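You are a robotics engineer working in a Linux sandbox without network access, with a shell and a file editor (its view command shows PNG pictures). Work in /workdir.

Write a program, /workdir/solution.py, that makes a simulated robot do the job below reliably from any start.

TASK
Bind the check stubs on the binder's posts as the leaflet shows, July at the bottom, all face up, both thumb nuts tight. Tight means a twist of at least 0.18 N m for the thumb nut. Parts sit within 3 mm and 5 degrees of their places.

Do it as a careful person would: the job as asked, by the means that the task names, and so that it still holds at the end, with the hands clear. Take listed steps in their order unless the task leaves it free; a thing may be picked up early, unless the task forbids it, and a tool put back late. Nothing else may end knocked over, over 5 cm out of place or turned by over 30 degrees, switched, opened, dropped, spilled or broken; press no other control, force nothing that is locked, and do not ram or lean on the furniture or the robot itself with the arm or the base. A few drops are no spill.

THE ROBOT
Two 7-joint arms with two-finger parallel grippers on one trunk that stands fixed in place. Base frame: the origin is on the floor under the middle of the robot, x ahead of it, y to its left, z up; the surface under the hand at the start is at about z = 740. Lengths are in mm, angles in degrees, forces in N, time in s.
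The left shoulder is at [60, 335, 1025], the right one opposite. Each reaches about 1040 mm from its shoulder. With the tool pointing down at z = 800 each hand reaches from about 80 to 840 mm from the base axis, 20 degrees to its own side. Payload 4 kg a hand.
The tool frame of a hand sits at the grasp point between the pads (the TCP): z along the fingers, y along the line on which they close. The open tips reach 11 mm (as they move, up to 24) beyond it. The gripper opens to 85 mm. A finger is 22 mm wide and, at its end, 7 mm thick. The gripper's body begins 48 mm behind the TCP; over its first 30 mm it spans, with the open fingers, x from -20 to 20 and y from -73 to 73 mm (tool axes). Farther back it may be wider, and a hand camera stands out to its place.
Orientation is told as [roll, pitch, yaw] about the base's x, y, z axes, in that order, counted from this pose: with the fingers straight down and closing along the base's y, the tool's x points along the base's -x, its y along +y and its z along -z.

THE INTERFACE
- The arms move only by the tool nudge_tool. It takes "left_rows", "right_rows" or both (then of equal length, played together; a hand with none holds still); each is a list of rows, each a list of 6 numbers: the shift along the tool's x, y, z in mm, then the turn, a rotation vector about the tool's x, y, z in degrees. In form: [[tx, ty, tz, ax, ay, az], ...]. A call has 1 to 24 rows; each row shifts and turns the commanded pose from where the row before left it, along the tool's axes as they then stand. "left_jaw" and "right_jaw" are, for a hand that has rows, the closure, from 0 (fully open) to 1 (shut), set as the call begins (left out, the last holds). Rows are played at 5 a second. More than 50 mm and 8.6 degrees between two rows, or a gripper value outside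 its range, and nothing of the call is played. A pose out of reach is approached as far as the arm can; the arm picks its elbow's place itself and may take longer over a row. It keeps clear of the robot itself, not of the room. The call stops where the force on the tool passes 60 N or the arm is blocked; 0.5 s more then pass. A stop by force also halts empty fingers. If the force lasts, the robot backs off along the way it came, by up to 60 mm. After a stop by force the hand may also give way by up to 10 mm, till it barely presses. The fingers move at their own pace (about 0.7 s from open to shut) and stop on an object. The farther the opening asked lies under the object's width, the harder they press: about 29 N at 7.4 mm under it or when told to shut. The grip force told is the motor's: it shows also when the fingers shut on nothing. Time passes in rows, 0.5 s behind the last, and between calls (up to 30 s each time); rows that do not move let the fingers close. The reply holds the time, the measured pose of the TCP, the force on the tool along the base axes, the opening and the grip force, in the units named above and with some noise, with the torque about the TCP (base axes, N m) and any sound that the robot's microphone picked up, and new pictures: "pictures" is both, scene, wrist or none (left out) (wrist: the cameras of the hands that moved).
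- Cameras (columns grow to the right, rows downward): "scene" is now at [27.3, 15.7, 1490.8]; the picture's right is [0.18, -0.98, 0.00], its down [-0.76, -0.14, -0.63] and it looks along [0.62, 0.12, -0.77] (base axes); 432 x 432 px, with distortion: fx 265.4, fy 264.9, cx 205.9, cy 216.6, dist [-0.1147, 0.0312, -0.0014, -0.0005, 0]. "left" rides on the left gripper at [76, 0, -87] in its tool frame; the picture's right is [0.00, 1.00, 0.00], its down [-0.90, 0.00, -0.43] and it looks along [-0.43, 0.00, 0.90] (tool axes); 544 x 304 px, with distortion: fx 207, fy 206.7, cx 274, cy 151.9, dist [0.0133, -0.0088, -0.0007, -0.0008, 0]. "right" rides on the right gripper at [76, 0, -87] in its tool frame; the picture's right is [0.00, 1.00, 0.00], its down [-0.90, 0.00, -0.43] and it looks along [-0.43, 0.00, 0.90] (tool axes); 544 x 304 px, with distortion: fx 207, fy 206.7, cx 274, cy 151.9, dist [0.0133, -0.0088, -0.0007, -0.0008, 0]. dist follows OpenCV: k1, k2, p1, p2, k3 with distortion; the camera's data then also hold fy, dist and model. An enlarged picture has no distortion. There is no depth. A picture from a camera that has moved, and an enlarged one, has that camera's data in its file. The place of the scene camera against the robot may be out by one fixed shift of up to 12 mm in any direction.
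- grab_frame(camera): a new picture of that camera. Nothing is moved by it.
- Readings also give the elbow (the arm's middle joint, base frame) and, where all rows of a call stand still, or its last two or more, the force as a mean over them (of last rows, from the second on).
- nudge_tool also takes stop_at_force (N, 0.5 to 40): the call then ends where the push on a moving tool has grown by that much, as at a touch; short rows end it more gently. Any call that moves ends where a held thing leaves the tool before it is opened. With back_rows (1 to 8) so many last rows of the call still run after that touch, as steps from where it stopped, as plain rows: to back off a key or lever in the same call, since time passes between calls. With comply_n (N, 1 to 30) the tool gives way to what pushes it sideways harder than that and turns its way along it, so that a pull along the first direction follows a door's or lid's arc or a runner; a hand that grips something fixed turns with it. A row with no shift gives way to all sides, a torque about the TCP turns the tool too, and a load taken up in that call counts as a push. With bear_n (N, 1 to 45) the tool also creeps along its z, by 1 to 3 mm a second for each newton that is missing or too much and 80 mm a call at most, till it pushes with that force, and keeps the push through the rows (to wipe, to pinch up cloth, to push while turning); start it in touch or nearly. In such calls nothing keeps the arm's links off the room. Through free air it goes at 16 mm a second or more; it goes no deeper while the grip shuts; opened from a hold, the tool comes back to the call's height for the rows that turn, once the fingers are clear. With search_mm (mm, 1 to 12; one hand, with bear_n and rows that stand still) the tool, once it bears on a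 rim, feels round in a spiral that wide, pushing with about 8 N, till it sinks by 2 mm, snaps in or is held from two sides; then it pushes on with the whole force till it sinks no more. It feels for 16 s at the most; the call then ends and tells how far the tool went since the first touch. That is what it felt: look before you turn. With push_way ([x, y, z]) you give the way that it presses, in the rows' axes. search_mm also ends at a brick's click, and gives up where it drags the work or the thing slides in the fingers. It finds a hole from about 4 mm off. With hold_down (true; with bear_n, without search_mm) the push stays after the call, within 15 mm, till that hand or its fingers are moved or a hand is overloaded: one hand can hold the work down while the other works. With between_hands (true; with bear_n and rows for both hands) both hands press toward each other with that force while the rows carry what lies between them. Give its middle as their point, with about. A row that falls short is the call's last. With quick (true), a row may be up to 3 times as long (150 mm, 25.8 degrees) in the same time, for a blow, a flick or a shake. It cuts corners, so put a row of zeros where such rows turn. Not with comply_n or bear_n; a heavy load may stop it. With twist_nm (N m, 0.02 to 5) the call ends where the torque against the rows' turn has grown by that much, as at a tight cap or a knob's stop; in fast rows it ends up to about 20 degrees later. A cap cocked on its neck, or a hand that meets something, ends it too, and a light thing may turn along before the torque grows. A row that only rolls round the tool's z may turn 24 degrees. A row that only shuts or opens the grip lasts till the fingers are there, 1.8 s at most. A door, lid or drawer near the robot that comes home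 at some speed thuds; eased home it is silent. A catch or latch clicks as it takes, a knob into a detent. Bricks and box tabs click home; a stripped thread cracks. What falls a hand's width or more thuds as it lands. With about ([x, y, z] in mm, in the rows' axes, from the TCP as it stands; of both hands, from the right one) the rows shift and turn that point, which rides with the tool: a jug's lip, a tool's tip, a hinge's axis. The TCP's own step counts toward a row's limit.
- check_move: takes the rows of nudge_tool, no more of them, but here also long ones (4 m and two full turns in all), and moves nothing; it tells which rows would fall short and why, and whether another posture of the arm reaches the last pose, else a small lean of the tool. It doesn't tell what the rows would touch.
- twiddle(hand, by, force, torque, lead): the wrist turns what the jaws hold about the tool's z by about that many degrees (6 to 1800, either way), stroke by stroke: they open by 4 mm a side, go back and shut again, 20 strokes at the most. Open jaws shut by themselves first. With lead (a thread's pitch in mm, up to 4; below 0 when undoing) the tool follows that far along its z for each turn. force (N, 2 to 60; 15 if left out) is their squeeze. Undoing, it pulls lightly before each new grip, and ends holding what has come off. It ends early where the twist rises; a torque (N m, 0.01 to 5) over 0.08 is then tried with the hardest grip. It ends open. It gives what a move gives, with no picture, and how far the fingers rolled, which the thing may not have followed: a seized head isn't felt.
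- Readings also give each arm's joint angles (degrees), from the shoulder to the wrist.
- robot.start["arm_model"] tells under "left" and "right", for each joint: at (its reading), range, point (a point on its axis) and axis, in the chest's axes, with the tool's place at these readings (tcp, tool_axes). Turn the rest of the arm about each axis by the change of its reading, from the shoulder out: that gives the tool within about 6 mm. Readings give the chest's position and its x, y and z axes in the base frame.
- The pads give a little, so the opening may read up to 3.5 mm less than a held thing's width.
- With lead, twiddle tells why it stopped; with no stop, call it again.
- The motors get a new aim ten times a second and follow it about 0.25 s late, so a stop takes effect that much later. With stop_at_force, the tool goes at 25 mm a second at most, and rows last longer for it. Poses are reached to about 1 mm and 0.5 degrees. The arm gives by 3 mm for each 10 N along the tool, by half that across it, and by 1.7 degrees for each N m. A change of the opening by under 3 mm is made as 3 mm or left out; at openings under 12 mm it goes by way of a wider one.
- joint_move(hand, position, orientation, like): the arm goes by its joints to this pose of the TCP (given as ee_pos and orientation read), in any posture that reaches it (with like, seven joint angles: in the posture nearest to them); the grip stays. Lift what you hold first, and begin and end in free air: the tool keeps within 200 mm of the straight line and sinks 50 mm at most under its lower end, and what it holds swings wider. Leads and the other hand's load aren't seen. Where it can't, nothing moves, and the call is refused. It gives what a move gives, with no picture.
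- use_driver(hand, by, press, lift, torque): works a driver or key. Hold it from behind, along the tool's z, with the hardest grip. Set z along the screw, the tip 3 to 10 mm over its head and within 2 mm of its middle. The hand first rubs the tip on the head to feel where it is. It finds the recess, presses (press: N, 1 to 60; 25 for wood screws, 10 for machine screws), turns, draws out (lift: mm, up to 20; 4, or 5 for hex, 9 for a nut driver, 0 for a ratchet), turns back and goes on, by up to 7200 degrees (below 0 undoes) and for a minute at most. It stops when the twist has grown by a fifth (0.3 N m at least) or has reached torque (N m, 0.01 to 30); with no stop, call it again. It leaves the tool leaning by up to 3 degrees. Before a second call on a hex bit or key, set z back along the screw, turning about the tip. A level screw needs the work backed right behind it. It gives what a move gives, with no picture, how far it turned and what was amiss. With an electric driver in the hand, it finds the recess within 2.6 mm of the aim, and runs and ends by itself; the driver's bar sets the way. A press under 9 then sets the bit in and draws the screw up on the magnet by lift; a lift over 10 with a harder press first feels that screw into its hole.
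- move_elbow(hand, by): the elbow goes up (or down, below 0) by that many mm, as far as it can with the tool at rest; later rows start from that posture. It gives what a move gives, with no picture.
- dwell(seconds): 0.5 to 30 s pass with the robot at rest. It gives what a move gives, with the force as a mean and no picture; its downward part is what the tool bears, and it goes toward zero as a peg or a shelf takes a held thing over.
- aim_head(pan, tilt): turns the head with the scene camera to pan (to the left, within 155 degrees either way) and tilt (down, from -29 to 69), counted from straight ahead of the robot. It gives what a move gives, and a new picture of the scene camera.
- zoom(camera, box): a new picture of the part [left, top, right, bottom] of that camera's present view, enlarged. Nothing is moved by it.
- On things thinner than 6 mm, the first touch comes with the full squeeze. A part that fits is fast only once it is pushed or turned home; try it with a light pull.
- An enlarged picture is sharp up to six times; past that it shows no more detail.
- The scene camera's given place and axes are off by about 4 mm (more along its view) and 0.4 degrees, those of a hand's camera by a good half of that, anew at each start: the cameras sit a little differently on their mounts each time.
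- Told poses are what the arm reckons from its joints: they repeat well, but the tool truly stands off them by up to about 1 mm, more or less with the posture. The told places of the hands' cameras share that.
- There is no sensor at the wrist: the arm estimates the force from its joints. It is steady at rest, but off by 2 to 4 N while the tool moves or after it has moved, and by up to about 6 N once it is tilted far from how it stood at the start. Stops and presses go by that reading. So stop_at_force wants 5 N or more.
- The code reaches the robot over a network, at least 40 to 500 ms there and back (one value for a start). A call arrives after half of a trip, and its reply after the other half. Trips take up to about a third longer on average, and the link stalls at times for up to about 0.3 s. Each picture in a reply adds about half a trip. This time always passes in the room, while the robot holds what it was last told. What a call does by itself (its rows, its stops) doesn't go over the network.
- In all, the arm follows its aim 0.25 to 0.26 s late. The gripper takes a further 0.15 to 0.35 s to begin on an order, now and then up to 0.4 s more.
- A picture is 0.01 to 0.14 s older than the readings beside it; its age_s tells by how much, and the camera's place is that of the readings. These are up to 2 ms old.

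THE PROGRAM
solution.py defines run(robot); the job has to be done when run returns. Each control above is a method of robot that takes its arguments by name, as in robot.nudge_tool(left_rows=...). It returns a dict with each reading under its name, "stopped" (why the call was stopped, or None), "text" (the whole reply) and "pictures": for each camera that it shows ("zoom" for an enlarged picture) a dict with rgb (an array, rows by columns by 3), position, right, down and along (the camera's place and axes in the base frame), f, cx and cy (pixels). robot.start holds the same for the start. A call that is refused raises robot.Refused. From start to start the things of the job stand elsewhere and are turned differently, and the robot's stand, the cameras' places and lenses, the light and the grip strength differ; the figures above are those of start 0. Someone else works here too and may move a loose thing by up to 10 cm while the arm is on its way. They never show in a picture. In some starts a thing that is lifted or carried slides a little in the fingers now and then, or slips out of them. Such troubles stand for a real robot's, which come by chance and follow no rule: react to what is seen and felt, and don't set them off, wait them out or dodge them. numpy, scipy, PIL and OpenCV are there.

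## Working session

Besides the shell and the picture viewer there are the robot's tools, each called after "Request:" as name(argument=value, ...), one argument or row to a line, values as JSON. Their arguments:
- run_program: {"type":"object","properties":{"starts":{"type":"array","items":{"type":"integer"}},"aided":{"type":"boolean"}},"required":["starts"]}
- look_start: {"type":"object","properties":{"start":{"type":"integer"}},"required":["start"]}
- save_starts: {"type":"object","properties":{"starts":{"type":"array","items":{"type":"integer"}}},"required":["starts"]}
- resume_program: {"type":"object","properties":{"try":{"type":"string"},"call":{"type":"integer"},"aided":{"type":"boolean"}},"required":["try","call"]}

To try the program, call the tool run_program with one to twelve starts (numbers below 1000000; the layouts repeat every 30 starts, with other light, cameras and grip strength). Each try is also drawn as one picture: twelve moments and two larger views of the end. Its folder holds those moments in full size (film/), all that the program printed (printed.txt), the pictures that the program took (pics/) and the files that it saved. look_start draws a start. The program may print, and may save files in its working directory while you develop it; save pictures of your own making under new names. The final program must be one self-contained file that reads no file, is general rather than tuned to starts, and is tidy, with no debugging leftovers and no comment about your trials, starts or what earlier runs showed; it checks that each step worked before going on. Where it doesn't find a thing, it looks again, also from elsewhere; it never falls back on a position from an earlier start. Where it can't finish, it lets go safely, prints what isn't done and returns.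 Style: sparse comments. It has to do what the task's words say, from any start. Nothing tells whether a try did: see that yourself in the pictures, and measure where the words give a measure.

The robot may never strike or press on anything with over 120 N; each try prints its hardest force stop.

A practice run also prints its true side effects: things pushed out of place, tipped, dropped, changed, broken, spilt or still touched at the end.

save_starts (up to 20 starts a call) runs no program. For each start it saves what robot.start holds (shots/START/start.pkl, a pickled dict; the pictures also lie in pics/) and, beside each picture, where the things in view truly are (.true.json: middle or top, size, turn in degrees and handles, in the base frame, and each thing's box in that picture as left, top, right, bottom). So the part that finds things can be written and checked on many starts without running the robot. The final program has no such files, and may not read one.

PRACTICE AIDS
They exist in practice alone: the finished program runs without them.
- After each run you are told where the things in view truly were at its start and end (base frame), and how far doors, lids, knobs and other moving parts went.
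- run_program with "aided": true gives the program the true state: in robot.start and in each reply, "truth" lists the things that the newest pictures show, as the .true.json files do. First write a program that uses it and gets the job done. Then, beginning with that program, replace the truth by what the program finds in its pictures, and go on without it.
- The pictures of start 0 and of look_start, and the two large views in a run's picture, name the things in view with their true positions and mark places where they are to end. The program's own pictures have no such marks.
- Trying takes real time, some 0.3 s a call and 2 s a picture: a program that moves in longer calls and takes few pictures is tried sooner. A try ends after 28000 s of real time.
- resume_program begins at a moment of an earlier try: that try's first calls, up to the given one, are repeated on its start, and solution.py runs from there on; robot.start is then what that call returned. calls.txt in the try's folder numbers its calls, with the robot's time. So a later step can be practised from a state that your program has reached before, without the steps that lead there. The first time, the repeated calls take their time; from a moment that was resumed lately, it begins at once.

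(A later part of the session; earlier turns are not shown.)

```bash
cd /workdir && cat t15.py && cat t10.py && cat src/30_things.py
```

```text
import pickle,numpy as np,core,glob,re,sys,time
from core import *
from t10 import load
LOG=[]
core.note=lambda j,n,*v,**k: LOG.append((n,v))
W,N=make_rings()
for d in sorted(glob.glob('runs/030_*'))+['runs/029_start2','runs/029_start6']:
    d=d[5:]; name=None; rows=[]
    for l in open(f'runs/{d}/log.txt'):
        m=re.search(r' far (\w+).* v(\d+)',l)
        if m: name,nf=m.group(1),int(m.group(2))
        m=re.search(r' near .* v(\d+)',l)
        if m and name in('washer','thumb'):
            near,pn=load(d,int(m.group(1))); far,pf=load(d,nf)
            ring=W[0] if name=='washer' else N[0]; LOG.clear()
            p=locate([far],ring,level(*pf[0][:2,3],max(pf[0][2,3],748)),34); a=LOG[-1][1][0]; LOG.clear()
            q=None if p is None else locate([far,near],ring,p,10)
            T=lambda p: '-' if p is None else round(np.degrees(np.arccos(p[2,2])))
            if p is not None: rows.append(f'{nf}{name[0]} {a:.2f} {T(p)}|{LOG[-1][1][0]:.2f} {T(q)}')
            else: rows.append(f'{nf}{name[0]} x')
    print(d,'; '.join(rows))
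import pickle,numpy as np,core,glob,re,sys
from core import *
from PIL import Image
from mont import mont
def load(d,n):
    p,fix,ps=pickle.load(open(glob.glob(f'runs/{d}/v{n:03d}_*.pkl')[0],'rb')); return View(p,fix),ps
C=[('029_start2',(159,176,177,179,180),(495,137,743)),('029_start2',(183,187,188,190,191),(466,-3,753)),('029_start4',(218,220,221,222,223),(631,-15,829)),('029_start5',(196,199,202,205,207),(609,231,751)),('029_start7',(185,188,189,191,193),(602,-256,756))]
if __name__=='__main__':
  out=[]
  for d,ns,p in C:
    for n in ns:
        view,_=load(d,n)
        im,seen=view.patch(level(*p,-90),55,0.55)
        out.append(np.uint8(np.clip(im*seen[...,None],0,255))[::-1])
  mont(out,5)
# ---------------------------------------------------------------- the things

def grid(half_x, half_y, step):
    x, y = np.meshgrid(np.arange(-half_x, half_x + 0.1, step), np.arange(-half_y, half_y + 0.1, step))
    return np.column_stack([x.ravel(), y.ravel(), 0 * x.ravel()])


def corners(pose, half, margin=0.0):
    x, y = np.add(half, margin)
    return apply(pose, [(-x, -y, 0), (x, -y, 0), (x, y, 0), (-x, y, 0)])


class Sheet:
    """A flat part. Its frame is the middle of its face, with the holes toward +y."""

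    def __init__(self, name, colour, thick, half=(62.5, 27.0), tab=0):
        self.name, self.colour, self.thick, self.half = name, colour, thick, half
        self.width = 2 * half[1]
        self.holes = np.concatenate([circle(3.75, (x, HOLE_Y, 0), 32) for x in (-POST_X, POST_X)])
        border = rectangle(*half)
        x, y, _ = border.mean(1).T
        self.border = border[(x < half[0] - 0.1) | (y * tab <= 0)]
        self.outline = np.concatenate([self.border, self.holes])
        self.flanks = np.concatenate([border[np.abs(y) > half[1] - 0.1], self.holes])
        self.face = grid(56, 22, 4)
        self.depth = min(8.0, thick + 2.5)
        self.squeeze = self.width - (8 if thick > 5 else 4)
        self.res = 1.0
        self.gape = self.width + 11
        self.slack = (5, 5, 8, 5, 5, 5)
        self.fair = self.good = 1.35
        self.tint = self.home = None

    def edges(self, view, pose):
        return self.outline

    def ways_to_lie(self, guess):
        """Poses that it may have near the guess: the level ones, then the tilted ones."""
        flat = resting(self, guess)
        yield flat + [guess]
        yield [shift(z=np.abs(np.sin(np.radians([pitch, roll]))) @ self.half) @ pose @ turn(roll, pitch)
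               for pose in flat[::2] for roll in (0, -12, 12, -25, 25, -40, 40, -57, 57)
               for pitch in (0, -8, 8, -17, 17, -28, 28, -40, 40) if np.hypot(roll, pitch) < 60]


class Base:
    """The binder's back, with the silver strip that bears the posts."""
    name, colour, half = "binder", MAROON, (68.5, 33.0)
    border = rectangle(*half)
    outline = np.concatenate([border, line((-67, 6, 0), (67, 6, 0), 2)])
    face = grid(60, 12, 4) - (0, 15, 0)


class Ring:
    """A washer or a nut, of tiers (radius, top, bottom). Its frame is the middle of its upper face."""

    def __init__(self, name, colour, *tiers):
        radius, self.thick = tiers[0][0], -tiers[-1][2]
        self.name, self.colour, self.tiers, self.half = name, colour, tiers, (radius, radius)
        self.width = 2 * radius
        self.holes = circle(3.3, count=32)
        self.border = circle(radius, count=48)
        self.outline = self.flanks = np.concatenate([self.border, self.holes])
        self.face = circle(0.65 * radius)[:, 0]
        self.depth = min(self.thick + 1.0, 12.5)
        self.squeeze = 0.0
        self.res = 0.35
        self.gape = self.width + 11
        self.slack = (5, 5, 8, 6, 6, 0)
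        self.fair, self.good = (1.4, 1.6) if len(tiers) == 1 else (1.1, 1.5)
        self.tint = colour

    def edges(self, view, pose):
        """The edges that the camera sees."""
        toward = unit(apply(inv(pose), view.eye))
        side = unit(np.cross(toward, (0, 0, 1)))
        pieces = [self.holes, self.holes - (0, 0, self.thick)]
        for radius, top, bottom in self.tiers:
            pieces += [circle(radius, (0, 0, z)) for z in (top, bottom)]
            pieces += [line(k * side + (0, 0, top), k * side + (0, 0, bottom), 1.5) for k in (-radius, radius)]
        edges = np.concatenate(pieces)
        x, y, z = (edges.mean(1) + np.arange(0.5, 28, 0.5)[:, None, None] * toward).T
        hidden = np.any([(np.hypot(x, y) < radius - 0.15)
                         & (z < top - 0.1) & (z > bottom + 0.1) for radius, top, bottom in self.tiers], (0, 2))
        return edges[~hidden & (np.abs(unit(edges[:, 1] - edges[:, 0]) @ toward) < 0.9)]

    def ways_to_lie(self, guess):
        """Poses that it may have near the guess: the level ones, then the tilted ones."""
        flat, middle = resting(self, guess), shift(z=-self.thick / 2)
        sided = len(self.tiers) > 1
        yield flat + [other_side(self, pose) for pose in flat if sided] + [guess]
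        yield [flat[1] @ middle @ turn(z=bearing) @ turn(x=tilt) @ inv(middle) for bearing in range(0, 360, 20)
               for tilt in (20, 35, 50, 70, 90) + (110, 130, 145, 160) * sided]


def resting(part, guess):
    """Level poses at the heights that a part near the guess may have."""
    low = guess[2, 3] < TABLE + 45
    floors = TABLE + np.array([0, 6, 12, 23]) if low else guess[2, 3] - part.thick + np.array([-10, 0, 10, -20])
    return [level(*guess[:2, 3], floor + part.thick, yaw_of(guess)) for floor in floors]


def other_side(part, pose):
    return pose @ shift(z=-part.thick) @ turn(y=180)


def upper_side(part, pose):
    """The pose of the side that is turned up."""
    return other_side(part, pose) if pose[2, 2] < -np.cos(np.radians(ON_EDGE)) else pose


def make_sheets():
    return [Sheet("July stubs", (230, 160, 200), 11),
            Sheet("August stubs", (235, 224, 120), 11),
            Sheet("September stubs", (131, 207, 158), 11),
            Sheet("third quarter divider", (80, 88, 104), 2, tab=-1),
            Sheet("October stubs", (240, 176, 107), 11),
            Sheet("November stubs", (114, 183, 240), 11),
            Sheet("December stubs", (185, 151, 235), 11),
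            Sheet("fourth quarter divider", (241, 245, 248), 2, tab=1),
            Sheet("cover", MAROON, 4, (63.5, 28.0))]


def make_rings():
    return ([Ring("washer", (150, 150, 160), (10.5, 0, -6)) for _ in range(2)],
            [Ring("thumb nut", (130, 90, 20), (13, 0, -9), (8, -9, -14)) for _ in range(2)])


def post_outline(view, tip):
    """The flat tip of a post, its chamfer and the flanks of its thread, in the tip's frame."""
    eye = apply(inv(tip), view.eye)
    slant = np.hypot(eye[0], eye[1]) / eye[2]
    arc = np.degrees(np.arcsin(min(1.0, 0.5 / max(slant, 0.01))))
    count = int(arc / 8) + 1
    pieces = [circle(2.0, count=40), circle(3.0, (0, 0, -2), count, 90, 90 + arc),
              circle(3.0, (0, 0, -2), count, 270 - arc, 270)]
    pieces += [line((0, side, -2), (0, side, -12), 0.3 / np.clip(slant, 0.05, 0.8)) for side in (-3, 3)]
    return apply(turn(z=np.degrees(np.arctan2(eye[1], eye[0]))), np.concatenate(pieces))


def find_tip(view, tip, reach):
    res = max(0.12, 0.8 * view.grain(tip[:3, 3]))
    tip, _ = search(view, tip, post_outline(view, tip), reach, res)
    return fit([(view, post_outline(view, tip))], tip, SLIDE, (0.4, 0.25, 0.2))
```

```bash
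cd /workdir && cat src/50_job.py
```

```text
# ---------------------------------------------------------------- the job

CRUISE = POST_TOP + 50
LOW = TABLE + 65
BERTH = 170.0
NUT_DOWN = POST_TOP + 1
MEETING = shift(430, 0, 935)
TRIES = 10


class Trouble(Exception):
    """A step did not work."""


class Missing(Trouble):
    """A thing is not to be seen from anywhere."""


class Job:
    def __init__(self, robot):
        self.robot = robot
        readings = dict(robot.start)
        self.hands = [Hand(robot, readings, name) for name in ("left", "right")]
        self.sheets = make_sheets()
        self.washers, self.nuts = make_rings()
        self.done, self.lifted, self.tight = [], set(), set()
        self.spots, self.bad_grips = {}, []
        self.stack = Stack()
        self.binder = self.leaflet = None
        self.scene_shift = np.eye(4)

    # Moving about

    def detour(self, pose):
        """A point in front of the leaflet, for a pose beside it."""
        back = apply(inv(self.leaflet), pose[:3, 3])[1] + 60
        return [shift(*self.leaflet[:3, 1] * -back) @ pose] if back > 20 and pose[2, 3] < 1050 else []

    def travel(self, hand, goal, opening=None, height=CRUISE):
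        for other in self.hands:
            if other is not hand and apart(other.aim, other.rest) > 5 and goal is not hand.rest:
                self.travel(other, other.rest)
        rise, over = hand.raised(hand.aim, height), hand.raised(goal, height)
        way = self.detour(rise) + self.detour(over) if apart(rise, over) > 60 else []
        stopped = hand.move(rise, *way, over, hand.leaned(goal), opening=opening)
        if stopped:
            raise Trouble(stopped)

    def carry(self, hand, goal):
        """Brings a part to the goal, low over the table except near the binder."""
        line_ = np.linspace(hand.aim[:2, 3], goal[:2, 3])
        near = np.flatnonzero(np.linalg.norm(line_ - self.face()[:2, 3], axis=1) < BERTH)
        if len(near) and near[0] > 0:
            self.travel(hand, shift(*line_[near[0] - 1] - goal[:2, 3], LOW - goal[2, 3]) @ goal, height=LOW)
        self.travel(hand, goal, height=CRUISE if len(near) else LOW)

    def park(self):
        for hand in self.hands:
            if apart(hand.aim, hand.rest) > 5:
                self.travel(hand, hand.rest)

    def unwind(self, hand):
        """Brings an arm that has run into the end of a joint back to its usual posture."""
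        with suppress(Trouble):
            self.travel(hand, shift(*hand.rest[:3, 3] - hand.aim[:3, 3]) @ hand.aim, height=CRUISE + 80)
        hand.home()

    def nearest(self, pose):
        return min(self.hands, key=lambda hand: apart(hand.shoulder, pose))

    def overhead(self, hand, pose, height):
        """A tool pose over a sheet's pose, the way round that suits the wrist."""
        tools = [level(*pose[:2, 3], height, yaw_of(pose) + flip) @ DOWN for flip in (0, 180)]
        return min(tools, key=lambda tool: abs(hand.winding(tool) - 175))

    # Looking over the table

    def head_view(self):
        self.park()
        whole = View(self.robot.aim_head(pan=0, tilt=52)["pictures"]["scene"])
        view = self.shifted(View(panorama(self.robot, "scene", whole, REGION, 900)))
        self.leaflet = find_leaflet(view)
        return view

    def shifted(self, view):
        return View(view.picture, inv(view.told) @ self.scene_shift @ view.told)

    def overviews(self):
        """Views of the whole table, each with whether it is the head's."""
        yield self.head_view(), True
        stands = [(hand, level(540, 250 * hand.side, 1050, yaw * hand.side) @ DOWN) for hand in self.hands for yaw in (90, -90)]
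        if self.binder is not None:
            hand = self.nearest(self.binder)
            stands.insert(0, (hand, level(*self.face()[:2, 3], 1010, 180) @ DOWN))
        for hand, stand in stands:
            self.travel(hand, stand)
            yield View(panorama(self.robot, hand.name, hand.look(), REGION, 380), hand.fix), False
            self.park()

    def survey(self, view, from_head):
        """Notes where the loose parts seem to be; returns further places worth a look for each ring."""
        face = self.face()
        homes = np.array([sheet.home[:2, 3] for sheet in self.sheets if sheet.home is not None] or [AREA[:2, 3]])

        def is_free(pose):
            x, y = view.cast(face, apply(inv(face), pose[:3, 3]))
            return not behind_leaflet(view, self.leaflet, pose[:3, 3]) and (abs(x) > 60 or abs(y) > 27)

        def onto_stack(pose, height):
            plane = shift(z=height - face[2, 3]) @ face
            x, y = view.cast(plane, apply(inv(plane), pose[:3, 3]))
            return level(*apply(plane, (x, y, 0)), yaw_of(pose)) if abs(x) < 60 and abs(y) < 30 else pose

        def is_near(pose):
            return (pose[:2, 3] > homes.min(0) - (120, 150)).all() and (pose[:2, 3] < homes.max(0) + (300, 150)).all()

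        sheets, hunches = [sheet for sheet in self.sheets if sheet not in self.done], {}
        for sheet, match in zip(sheets, find_sheets(view, sheets, is_free) if sheets else []):
            spots = [] if match is None else [match]
            if from_head and sheet.tint is not None:
                spots = [onto_stack(patch, POST_TOP) for patch in find_patches(view, self.leaflet, sheet)[:3]] + spots
            elif from_head and spots:
                sheet.tint = colour_at(view, match, sheet.face)
                sheet.home = level(*match[:2, 3], BAR_TOP, yaw_of(match))
            self.spots[sheet] = distinct(spots)
        for rings in (self.washers, self.nuts) if not sheets else ():
            ring = rings[0]
            circles = [pair for pair in find_rings(view, ring, shift(z=2) @ AREA, AREA_HALF) if is_free(pair[0])]
            circles = sorted(circles + find_rings(view, ring, face, (62, 26)), key=second, reverse=True)
            patches = [(onto_stack(patch, face[2, 3] + ring.thick), 0) for patch in find_patches(view, self.leaflet, ring)]
            found = [(pose, score) for pose, score in circles + patches if self.is_loose(ring, pose) and is_near(pose)]
            spots = distinct(pose for pose, score in found if score > 0.56)
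            hunches.update(dict.fromkeys(rings, distinct(map(first, found))[len(spots):][:3]))
            self.spots.update(dict.fromkeys(rings, spots[:3]))
            note(self, "rings", [(p[:3, 3], s) for p, s in found][:4])  # DBG
        note(self, "survey", [len(v) for v in self.spots.values()], view=view)  # DBG
        return hunches

    def is_loose(self, ring, pose):
        return all(apart(pose, self.binder @ shift(post)) > 12
                   for post, other in self.stack.rings.items() if other.thick >= ring.thick)

    def guesses(self, part):
        """Places to look for a part: from the last survey, then from new ones."""
        hunches, views = [], self.overviews()
        while True:
            while self.spots.get(part):
                yield self.spots[part].pop(0)
            yield from hunches
            view = next(views, None)
            if view is None:
                return
            hunches = self.survey(*view).get(part, [])

    # Measuring the binder

    def face(self):
        return self.binder @ self.stack.to_face()

    def confirm_binder(self, sight, *stacks):
        """Looks for the binder with sight(): where it last was, else wherever it seems to be now."""
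        last = self.binder
        if last is not None and sight():
            return
        for view, _ in self.overviews():
            for stack in (self.stack, *stacks):
                self.binder = find_binder(view, self.leaflet, stack)
                if self.binder is not None and sight():
                    return
                self.binder = last
        raise Missing("the binder is not to be seen")

    def sight_binder(self, hand):
        """Finds the binder by its top layer; the hand is empty."""
        face = self.face()
        self.travel(hand, self.overhead(hand, face, max(CRUISE, self.stack.height + 95)))
        view = hand.look(corners(face, self.stack.top.half, 35))
        turns = np.arange(-20, 21, 2)
        pose, score = search(view, face, self.stack.outline(), 32, 1.0, np.r_[turns, turns + 180])
        pose, quality = fit([(view, self.stack.top_edges())], pose, FLAT, (2, 1, 0.6))
        note(self, "sight", pose, score, quality, view=view, show=[(pose, self.stack.top.outline)])  # DBG
        if quality > 0.5:
            self.binder = pose @ inv(self.stack.to_face())
        return quality > 0.5

    def sight_posts(self, hand, posts=POSTS, leeway=1.5):
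        """Measures the tips of the posts; returns the sightings, or None."""
        sights = []
        for x in posts:
            tip = self.binder @ shift(x)
            view = hand.look(np.r_[corners(tip, (10, 10)), corners(tip @ shift(z=-12), (10, 10))])
            tip, quality = find_tip(view, tip, 7)
            note(self, "tip", tip, quality, view=view, show=[(tip, post_outline(view, tip))], quiet=quality > 0.6)  # DBG
            if quality < 0.45:
                return None
            sights.append((view, x, tip[:3, 3]))
        if len(posts) == 1:
            self.binder = level(*sights[0][2], yaw_of(self.binder)) @ shift(-posts[0])
            return sights
        a, b = sights[0][2], sights[1][2]
        if abs(np.linalg.norm(b - a) - 2 * POST_X) > leeway:
            return None
        self.binder = level(*(a + b) / 2, np.degrees(np.arctan2(*(b - a)[1::-1])))
        return sights

    def calibrate(self, hand):
        """Finds how the hand's camera sits on its mount, from the posts seen from several sides."""
        self.confirm_binder(lambda: self.sight_binder(hand))
        sights = []
        for winding, lift in ((70, 35), (160, 70), (250, 35), (160, 35)):
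            if hand.move(hand.leaned(hand.upright(*self.binder[:2, 3], POST_TOP + lift, winding) @ shift(-25))):
                return False
            sights += self.sight_posts(hand, leeway=6.0) or []

        def errors(guess):
            binder = level(*guess[6:8], POST_TOP, guess[8])
            misses = [(view.project(apply(binder, (x, 0, 0)), view.told @ twist(guess[:6])) - view.project(tip))
                      * view.grain(tip) / 0.1 for view, x, tip in sights]
            return np.concatenate(misses + [guess[:3] / 2, guess[3:6] / 0.25])

        best = least_squares(errors, [0] * 6 + [*self.binder[:2, 3], yaw_of(self.binder)], loss="soft_l1")
        note(self, "calib", best.x, len(sights), np.abs(best.fun).max() / 10)  # DBG
        if len(sights) < 8 or np.abs(best.fun).max() > 7:
            return False
        hand.fix = twist(best.x[:6])
        self.binder = level(*best.x[6:8], POST_TOP, best.x[8])
        return True

    # Taking a part

    def sheet_grips(self, hand, sheet, pose):
        """Grips across a sheet; thin ones are taken with level jaws that reach down to the lower edge."""
        if sheet.thick < 5:
            roll = np.degrees(np.arctan2(pose[2, 1], pose[2, 2]))
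            pose = pose @ turn(x=-roll) @ shift(z=-sheet.half[1] * abs(np.sin(np.radians(roll))))
        for flip in (0, 180):
            for aside in (0, -15, 15, -30, 30, -45, 45):
                grip = level(aside, 0, -sheet.depth, flip) @ DOWN @ shift(z=-tip_reach(sheet.width))
                tool = hand.leaned(pose @ grip)
                winding = max(abs(hand.winding(end) - 175) for end in (tool, self.binder @ grip))
                yield winding / 160 + max(0, winding - 165) + abs(aside) / 45 + 0.4 * (abs(aside) > 20), tool

    def ring_grips(self, hand, ring, pose):
        """Grips across a ring, leaning only about the line on which the jaws close."""
        on_edge = tilt_of(pose) > ON_EDGE
        ways = []
        for pitch in (0, 6, -6, 10, -10, 14, -14, 18, -18, 22, -22, 27, -27, 33, -33, 40, -40):
            for aside in (0, -3, 3, -5.5, 5.5):
                middle = aside + np.clip(pitch / 2.5, -5, 5)
                depth = ring.depth - ring.thick / 2 - 11 * abs(np.sin(np.radians(pitch)))
                if abs(middle) < 7:
                    ways.append((abs(aside) / 100 + abs(pitch) / 80,
                                 shift(middle, 0, depth) @ turn(y=pitch) @ shift(z=-tip_reach(ring.width))))
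        for winding in range(15, 341, 5):
            upright = hand.upright(*apply(pose, (0, 0, -ring.thick / 2)), winding)
            x, y, z = pose[:3, 2] @ upright[:3, :3]
            square = upright if on_edge else upright @ turn(y=np.degrees(np.arctan(x / z)))
            for cost, way in ways if abs(y) < 0.2 else ():
                if hand.reaches(shift(z=8) @ square @ way):
                    yield cost + abs(winding - 170) / 3000 + 3 * abs(y) + 0.3 * (on_edge and x < 0), square @ way

    def room(self, points):
        """At least how far points are from the stack and the leaflet."""
        return min(self.stack.gap(apply(inv(self.binder), points)).min(), leaflet_gap(self.leaflet, points).min() - 8)

    def crowding(self, tool, body):
        points = apply(tool, body)
        return max(0, 4 - self.room(points)) / 4 + max(0, TABLE + 25 - points[body[:, 2] < -40, 2].min()) / 10

    def best_grip(self, hand, part, pose, clutter=None):
        """The tool pose that takes the part best, or None."""
        body, tips = hull(part.gape), fingertips(part.gape)
        grips = (self.sheet_grips if isinstance(part, Sheet) else self.ring_grips)(hand, part, pose)
        best = (np.inf, None)
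        for cost, tool in sorted(grips, key=first):
            if cost > best[0]:
                break
            sight = np.linspace(pose[:3, 3], apply(shift(z=40) @ tool @ hand.mount, (0, 0, 0)), 20)[4:]
            cost += self.crowding(tool, body) + max(0, 14 - self.room(sight)) / 25
            cost += sum(np.exp(-(apart(tool, bad) / 5) ** 2) for bad in self.bad_grips if abs(tool[:3, 1] @ bad[:3, 1]) > 0.96)
            if clutter:
                cost += 3 * clutter(apply(tool, tips)).mean() + abs(wrap(yaw_of(tool) - yaw_of(hand.aim))) / 1500
            best = min(best, (cost, tool), key=first)
        return best[1]

    def is_wanted(self, view, part, pose):
        """Whether the thing at pose is this part, and loose."""
        if isinstance(part, Ring):
            return self.is_loose(part, pose)
        colour = colour_at(view, pose, part.face)
        gaps = {other: colour_gap(colour, other.colour) for other in self.sheets if other not in self.done}
        note(self, "colour", colour, gaps[part], min(gaps.values()))  # DBG
        return gaps[part] < min(0.5, min(gaps.values()) + 0.12)

    def is_clear(self, tool, opening):
        return self.room(apply(tool, hull(opening))) > -1

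    def inspect(self, hand, part, guess):
        """Measures a part from two places; returns its pose and a grip for it, or None."""
        sheet = isinstance(part, Sheet)
        tool = self.best_grip(hand, part, guess)
        if tool is None:
            return None
        stand = hand.raised(shift(z=110) @ tool @ shift(0 if sheet else -35), CRUISE - 10)
< truncated lines 305-449 >
... grip = inv(hand.hold)

        def cost(place):
            tool = place @ grip
            return (apart(tool, hand.aim) + abs(hand.winding(tool) - hand.winding(hand.aim)) / 4
                    + 1000 * (not hand.reaches(tool) or abs(hand.winding(tool) - 175) > 160)
                    + 300 * self.crowding(tool, hull(part.gape)) + 40 * place[2, 3])

        place = min(places, key=cost)
        self.carry(hand, shift(z=30) @ place @ grip)
        hand.move(hand.leaned(shift(z=0.5) @ place @ grip), speed=20, stop_at_force=8)
        hand.set_jaws(part.gape)
        self.spots[part].insert(0, place)
        note(self, "set down", place, hand.pose, hand.read("force"))  # DBG

    def let_go(self, part):
        """Frees the jaws and lifts them clear."""
        for hand in self.hands:
            if hand.holds(part) and hand.load[2, 3] > TABLE + 30:
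                with suppress(Trouble):
                    self.set_down(hand, part)
            if apart(hand.aim, hand.rest) > 5:
                if hand.read("gripper_force") > 3 and hand.read("opening") > 3:
                    hand.set_jaws(part.gape)
                hand.move(hand.raised(hand.aim, CRUISE))
            if hand.stuck:
                self.unwind(hand)

    # Putting a part on the posts

    def sight_held(self, hand, part, reach):
        """Measures how the part sits in the jaws; returns how far its holes have moved in them."""
        if not hand.holds(part):
            raise Trouble(f"the {part.name} slipped out")
        sheet = isinstance(part, Sheet)
        last = hand.load
        view = hand.look(corners(last, part.half, reach + 2))
        fits = []
        for sinks, pitches in (((0,), (0,)), ((-4, -2, 0, 2), (-12, -8, -5, -2.5, 0, 2.5, 5, 8, 12) if sheet else (0,))):
            poses = [last @ shift(z=sink) @ turn(y=pitch) for sink in sinks for pitch in pitches]
            pose, _ = best_match(view, poses, part.flanks, (reach, 3) if sheet else reach, part.res / 2)
            fits.append(fit([(view, part.flanks)], pose, (3, 3, 3, 0, 3, 2) if sheet else (3, 3, 3, 2, 2, 0),
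                            (3, 1.5, 0.8, 0.5, 0.3, 0.3)))
            if fits[0][1] > 0.8:
                break
        pose, quality = max(fits, key=second)
        note(self, "held", untwist(inv(last) @ pose), [q for _, q in fits], view=view, show=[(pose, part.flanks)])  # DBG
        if quality < 0.55:
            raise Trouble(f"the {part.name} sits badly in the jaws")
        hand.hold = inv(hand.pose) @ flatten(pose, 2.0 if sheet else 4.0)
        return np.abs(apply(hand.load, part.holes[:, 0]) - apply(last, part.holes[:, 0])).max()

    def seat(self, hand, part, post):
        """The part's pose on the binder, with its underside level with the posts' tips."""
        if isinstance(part, Sheet):
            return shift(0, -HOLE_Y, part.thick)

        def cost(seat):
            tool = self.binder @ seat @ inv(hand.hold)
            winding = hand.winding(tool)
            return (tilt_of(inv(tool) @ hand.leaned(tool)) + abs(winding - hand.winding(hand.aim)) / 100
                    + max(0, abs(winding - 175) - 155))

        return min((level(post, 0, part.thick, spin) for spin in range(0, 360, 10)), key=cost)

    def deliver(self, hand, part, post):
        """Threads the held part on its post or posts, lowers it and lets go."""
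        sheet = isinstance(part, Sheet)
        seat = self.seat(hand, part, post)

        def tool(lift):
            place = shift(z=lift) @ self.binder @ seat
            return hand.leaned(place @ inv(hand.hold), place @ shift(z=-part.thick))

        def sight_posts():
            self.carry(hand, shift(*self.binder[:3, 1] * -45 * sheet) @ tool(32) @ shift(-35))
            return self.sight_posts(hand) if sheet else self.sight_posts(hand, (post,))

        for _ in range(3):
            self.confirm_binder(sight_posts)
            self.sight_held(hand, part, 9)
            hand.move(tool(15), tool(5), speed=80)
            self.sight_held(hand, part, 4)
            holes = part.holes[:, 0]
            miss = np.abs(apply(hand.load, holes) - apply(self.binder @ seat, holes))[:, :2].max()
            note(self, "miss", miss)  # DBG
            if miss > 1.0:
                hand.move(tool(3), speed=25)
            hand.move(tool(-5), speed=10, stop_at_force=7)
            moved = self.sight_held(hand, part, 4)
            depth = POST_TOP + part.thick - hand.load[2, 3]
            note(self, "enter", moved, depth, untwist(inv(self.binder @ seat) @ hand.load), hand.read("force"))  # DBG
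            if moved < 2.0 and depth > 2.5:
                break
            hand.move(tool(12), speed=50)
        else:
            raise Trouble(f"the {part.name} does not go on")
        if part in self.nuts:
            hand.move(tool(-11), speed=6, stop_at_force=6)
        else:
            hand.move(tool(self.stack.height - POST_TOP + 1 + max(0, part.depth - part.thick)), speed=25, stop_at_force=8)
        note(self, "low", hand.load[2, 3] - self.stack.level_of(part), hand.read("force"), hand.read("opening"), hand.readings["stopped"])  # DBG
        hand.set_jaws(part.gape)

    def lies_right(self, hand, part, post):
        """Whether the part is seen where it belongs."""
        sheet = isinstance(part, Sheet)
        if sheet:
            place = self.face() @ shift(z=part.thick)
            self.travel(hand, self.overhead(hand, place, CRUISE) @ shift(-15), part.gape)
        else:
            place = self.binder @ shift(post, 0, self.stack.level_of(part) - POST_TOP)
            self.travel(hand, hand.upright(*place[:2, 3], CRUISE, hand.winding(hand.aim)), part.gape)
        view = hand.look(corners(place, part.half, 12))
        slack = (2, 2, 2, 0, 0, 2) if sheet else (2, 2, 0, 0, 0, 0)
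        pose, quality = fit([(view, part.border)], place, slack, (1.5, 1, 0.6, 0.5) if sheet else (3, 2, 1, 0.6))
        off = np.abs(untwist(inv(place) @ pose))
        colour = colour_at(view, pose, part.face)
        note(self, "seated", off, quality, colour, colour_gap(colour, part.colour), colour_gap(colour, self.stack.top.colour), view=view, show=[(pose, part.border)])  # DBG
        return (quality > 0.6 and (off < (2.5, 2.5, 3.5, 1, 1, 2.5)).all()
                and colour_gap(colour, part.colour) < colour_gap(colour, self.stack.top.colour) + 0.15)

    def is_seated(self, hand, part, post):
        """Checks the part's place, allowing for a binder that has moved."""
        def sight():
            if post is not None:
                return self.sight_binder(hand)
            self.travel(hand, self.overhead(hand, self.face(), CRUISE) @ shift(-15))
            return self.sight_posts(hand)

        if self.lies_right(hand, part, post):
            return True
        last = self.binder
        with suppress(Missing):
            self.confirm_binder(sight, self.stack.plus(part, post))
        return np.abs(untwist(inv(last) @ self.binder)).max() > 0.7 and self.lies_right(hand, part, post)

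    def press(self, hand, part, post):
        """Pushes a part that hangs on the posts down with the fingertips."""
        if isinstance(part, Sheet):
            opening, tool = 0.0, self.overhead(hand, self.binder @ shift(0, -5), POST_TOP)
        else:
            opening, tool = 10.0, hand.upright(*apply(self.binder, (post, 0, 0)), hand.winding(hand.aim))
        self.travel(hand, shift(z=45) @ tool, opening)
        depth = POST_TOP - self.stack.level_of(part) - tip_reach(opening) + 1
        hand.move(hand.leaned(shift(z=-depth) @ tool), speed=20, stop_at_force=10)
        note(self, "press", hand.pose[2, 3] - tip_reach(opening) - self.stack.level_of(part), hand.read("force"))  # DBG
        hand.move(hand.raised(hand.aim, CRUISE))

    def try_mounting(self, part, post):
        hand, firm = self.fetch(part)
        for _ in range(2):
            if not firm:
                self.set_down(hand, part)
                hand, firm = self.fetch(part)
        self.deliver(hand, part, post)
        if not self.is_seated(hand, part, post):
            self.press(hand, part, post)
            if not self.is_seated(hand, part, post):
                raise Trouble(f"the {part.name} is not in place")

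    def mount(self, part, post=None):
        self.bad_grips, searches = [], 0
        for _ in range(TRIES):
            try:
                self.try_mounting(part, post)
                break
            except Trouble as trouble:
                print(f"Trying again: {trouble}")
                note(self, "TROUBLE", truth=part, scene=True)  # DBG
                searches += isinstance(trouble, Missing)
                self.let_go(part)
                with suppress(Trouble):
                    if self.is_seated(self.nearest(self.binder), part, post):
                        break
                if searches == 2:
                    raise
        else:
            raise Trouble(f"the {part.name} could not be put on")
        self.done.append(part)
        self.stack = self.stack.plus(part, post)

    # The thumb nuts

    def sight_nut(self, hand, post):
        """Finds the binder anew and returns how high the nut's face is."""
        nut = self.nuts[0]
        self.confirm_binder(lambda: self.sight_binder(hand))
        place = self.binder @ shift(post, 0, 4)
        sights = []
        for height, back in ((CRUISE, 35), (CRUISE - 10, 0)):
            self.travel(hand, hand.upright(*place[:2, 3], height, 165) @ shift(-back), nut.gape)
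            view = hand.look(corners(place, nut.half, 10))
            sights.append((view, search(view, place, nut.outline, 8, 0.3)[0]))
        pose = level(*crossing(sights), yaw_of(place))
        pose, quality = fit([(view, nut.outline) for view, _ in sights], pose, (5, 5, 5, 0, 0, 0), (1.5, 1, 0.6, 0.4))
        note(self, "nut", untwist(inv(place) @ pose), pose[2, 3], quality, view=view, show=[(pose, nut.outline)])  # DBG
        if quality < 0.5 or apart(pose, place) > 4:
            raise Trouble("the thumb nut is not on its post")
        self.binder = shift(*(pose[:2, 3] - place[:2, 3])) @ self.binder
        return pose[2, 3]

    def stroke(self, hand, post, by, face):
        """Turns a nut while pressing the binder on the table; returns the twist and how far the jaws sank."""
        nut = self.nuts[0]
        wound = winding = hand.winding(hand.aim)
        while not 20 <= winding - by * hand.side <= 330:
            winding += 45 * hand.side
        if winding != wound:
            hand.roll((wound - winding) * hand.side, 23.5)
        centre = apply(self.binder, (post, 0, 0))[:2]
        tool = hand.upright(*centre, face + 14, winding)
        for _ in range(4):
            if hand.move(tool):
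                raise Trouble("the hand cannot get at the thumb nut")
            if apart(hand.pose, tool) < 0.9 and abs(hand.pose[2, 3] - tool[2, 3]) < 1.5:
                break
        hand.play([STILL] * 4, 0.0)
        if not hand.holds(nut):
            raise Trouble("no grip on the thumb nut")
        push, before = float(np.clip(0.38 * hand.read("gripper_force"), 6, 13)), hand.pose[2, 3]
        stopped = hand.roll(by, 23.5 if by > 60 else 7, bear_n=push)
        held, sunk = hand.read("moment")[2], before - hand.pose[2, 3]
        a = (hand.read("force")[2], hand.read("opening"), hand.read("gripper_force"))  # DBG
        hand.play([STILL] * 2, nut.gape + 1)
        hand.aim = hand.upright(*centre, hand.pose[2, 3] - push / 2, winding - by * hand.side)
        note(self, "stroke", by, face, held - hand.read("moment")[2], sunk, a, stopped)  # DBG
        return held - hand.read("moment")[2], sunk

    def screw_down(self, hand, post):
        """Screws a nut on in ever shorter strokes; returns whether it has come to a firm stop."""
        left = 360 * max(0.0, self.sight_nut(hand, post) - NUT_DOWN)
        self.travel(hand, hand.upright(*apply(self.binder, (post, 0, 40)), 175 + 135 * hand.side))
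        torque, signs = 0.0, int(post in self.tight)
        for _ in range(30):
            if signs or left < 700 and torque > 0.2:
                by = 8
            elif left < 150 or torque > 0.09:
                by = 27
            else:
                by = 90 if left < 550 else 270
            torque, sunk = self.stroke(hand, post, by, NUT_DOWN + np.clip(left / 360, 0, 6))
            left -= by
            if left < 700:
                signs += int(torque >= 0.25) + int(sunk > 1.2 + by / 100)
            if signs >= 2 and torque >= 0.25 or signs >= 4 and torque >= 0.21:
                return True
        return False

    def tighten(self, post):
        hand = self.nearest(self.binder @ shift(post))
        for _ in range(4):
            try:
                if self.screw_down(hand, post) and self.sight_nut(hand, post) < NUT_DOWN + 1.8:
                    self.tight.add(post)
                    return
            except Trouble as trouble:
                print(f"Trying again: {trouble}")
                hand.set_jaws(self.nuts[0].gape)
            self.tight.discard(post)
        raise Trouble("a thumb nut does not get tight")

    # The whole

    def prepare(self):
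        for hand in self.hands:
            hand.home()
        view = self.head_view()
        self.binder = seen = find_binder(view, self.leaflet, self.stack)
        for hand in self.hands:
            if not any(self.calibrate(hand) for _ in range(3)):
                raise Trouble("the posts are not to be seen")
        if seen is not None and apart(seen, self.binder) < 28:
            self.scene_shift = shift(*(self.binder[:2, 3] - seen[:2, 3]))
            self.leaflet = self.scene_shift @ self.leaflet
        self.survey(self.shifted(view), True)
        note(self, "scene", self.scene_shift[:2, 3], truth=Base)  # DBG

    def run(self):
        self.prepare()
        for sheet in self.sheets:
            self.mount(sheet)
        self.survey(self.head_view(), True)
        for rings in (self.washers, self.nuts):
            for ring, post in zip(rings, POSTS):
                self.mount(ring, post)
        for post in POSTS + POSTS[:1]:
            self.tighten(post)
        self.park()

    def give_up(self, reason):
        print(f"Stopped: {reason}")
        for part in self.sheets + self.washers + self.nuts:
            if part not in self.done:
                print(f"Not done: putting on the {part.name}")
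        for _ in set(POSTS) - self.tight:
            print("Not done: tightening a thumb nut")
        with suppress(Trouble, self.robot.Refused):
            for part in self.sheets + self.washers + self.nuts:
                if any(hand.holds(part) for hand in self.hands) and part not in self.done:
                    self.let_go(part)
            if self.leaflet is not None:
                self.park()


def run(robot):
    job = Job(robot)
    try:
        job.run()
    except (Trouble, robot.Refused) as trouble:
        job.give_up(trouble)
```

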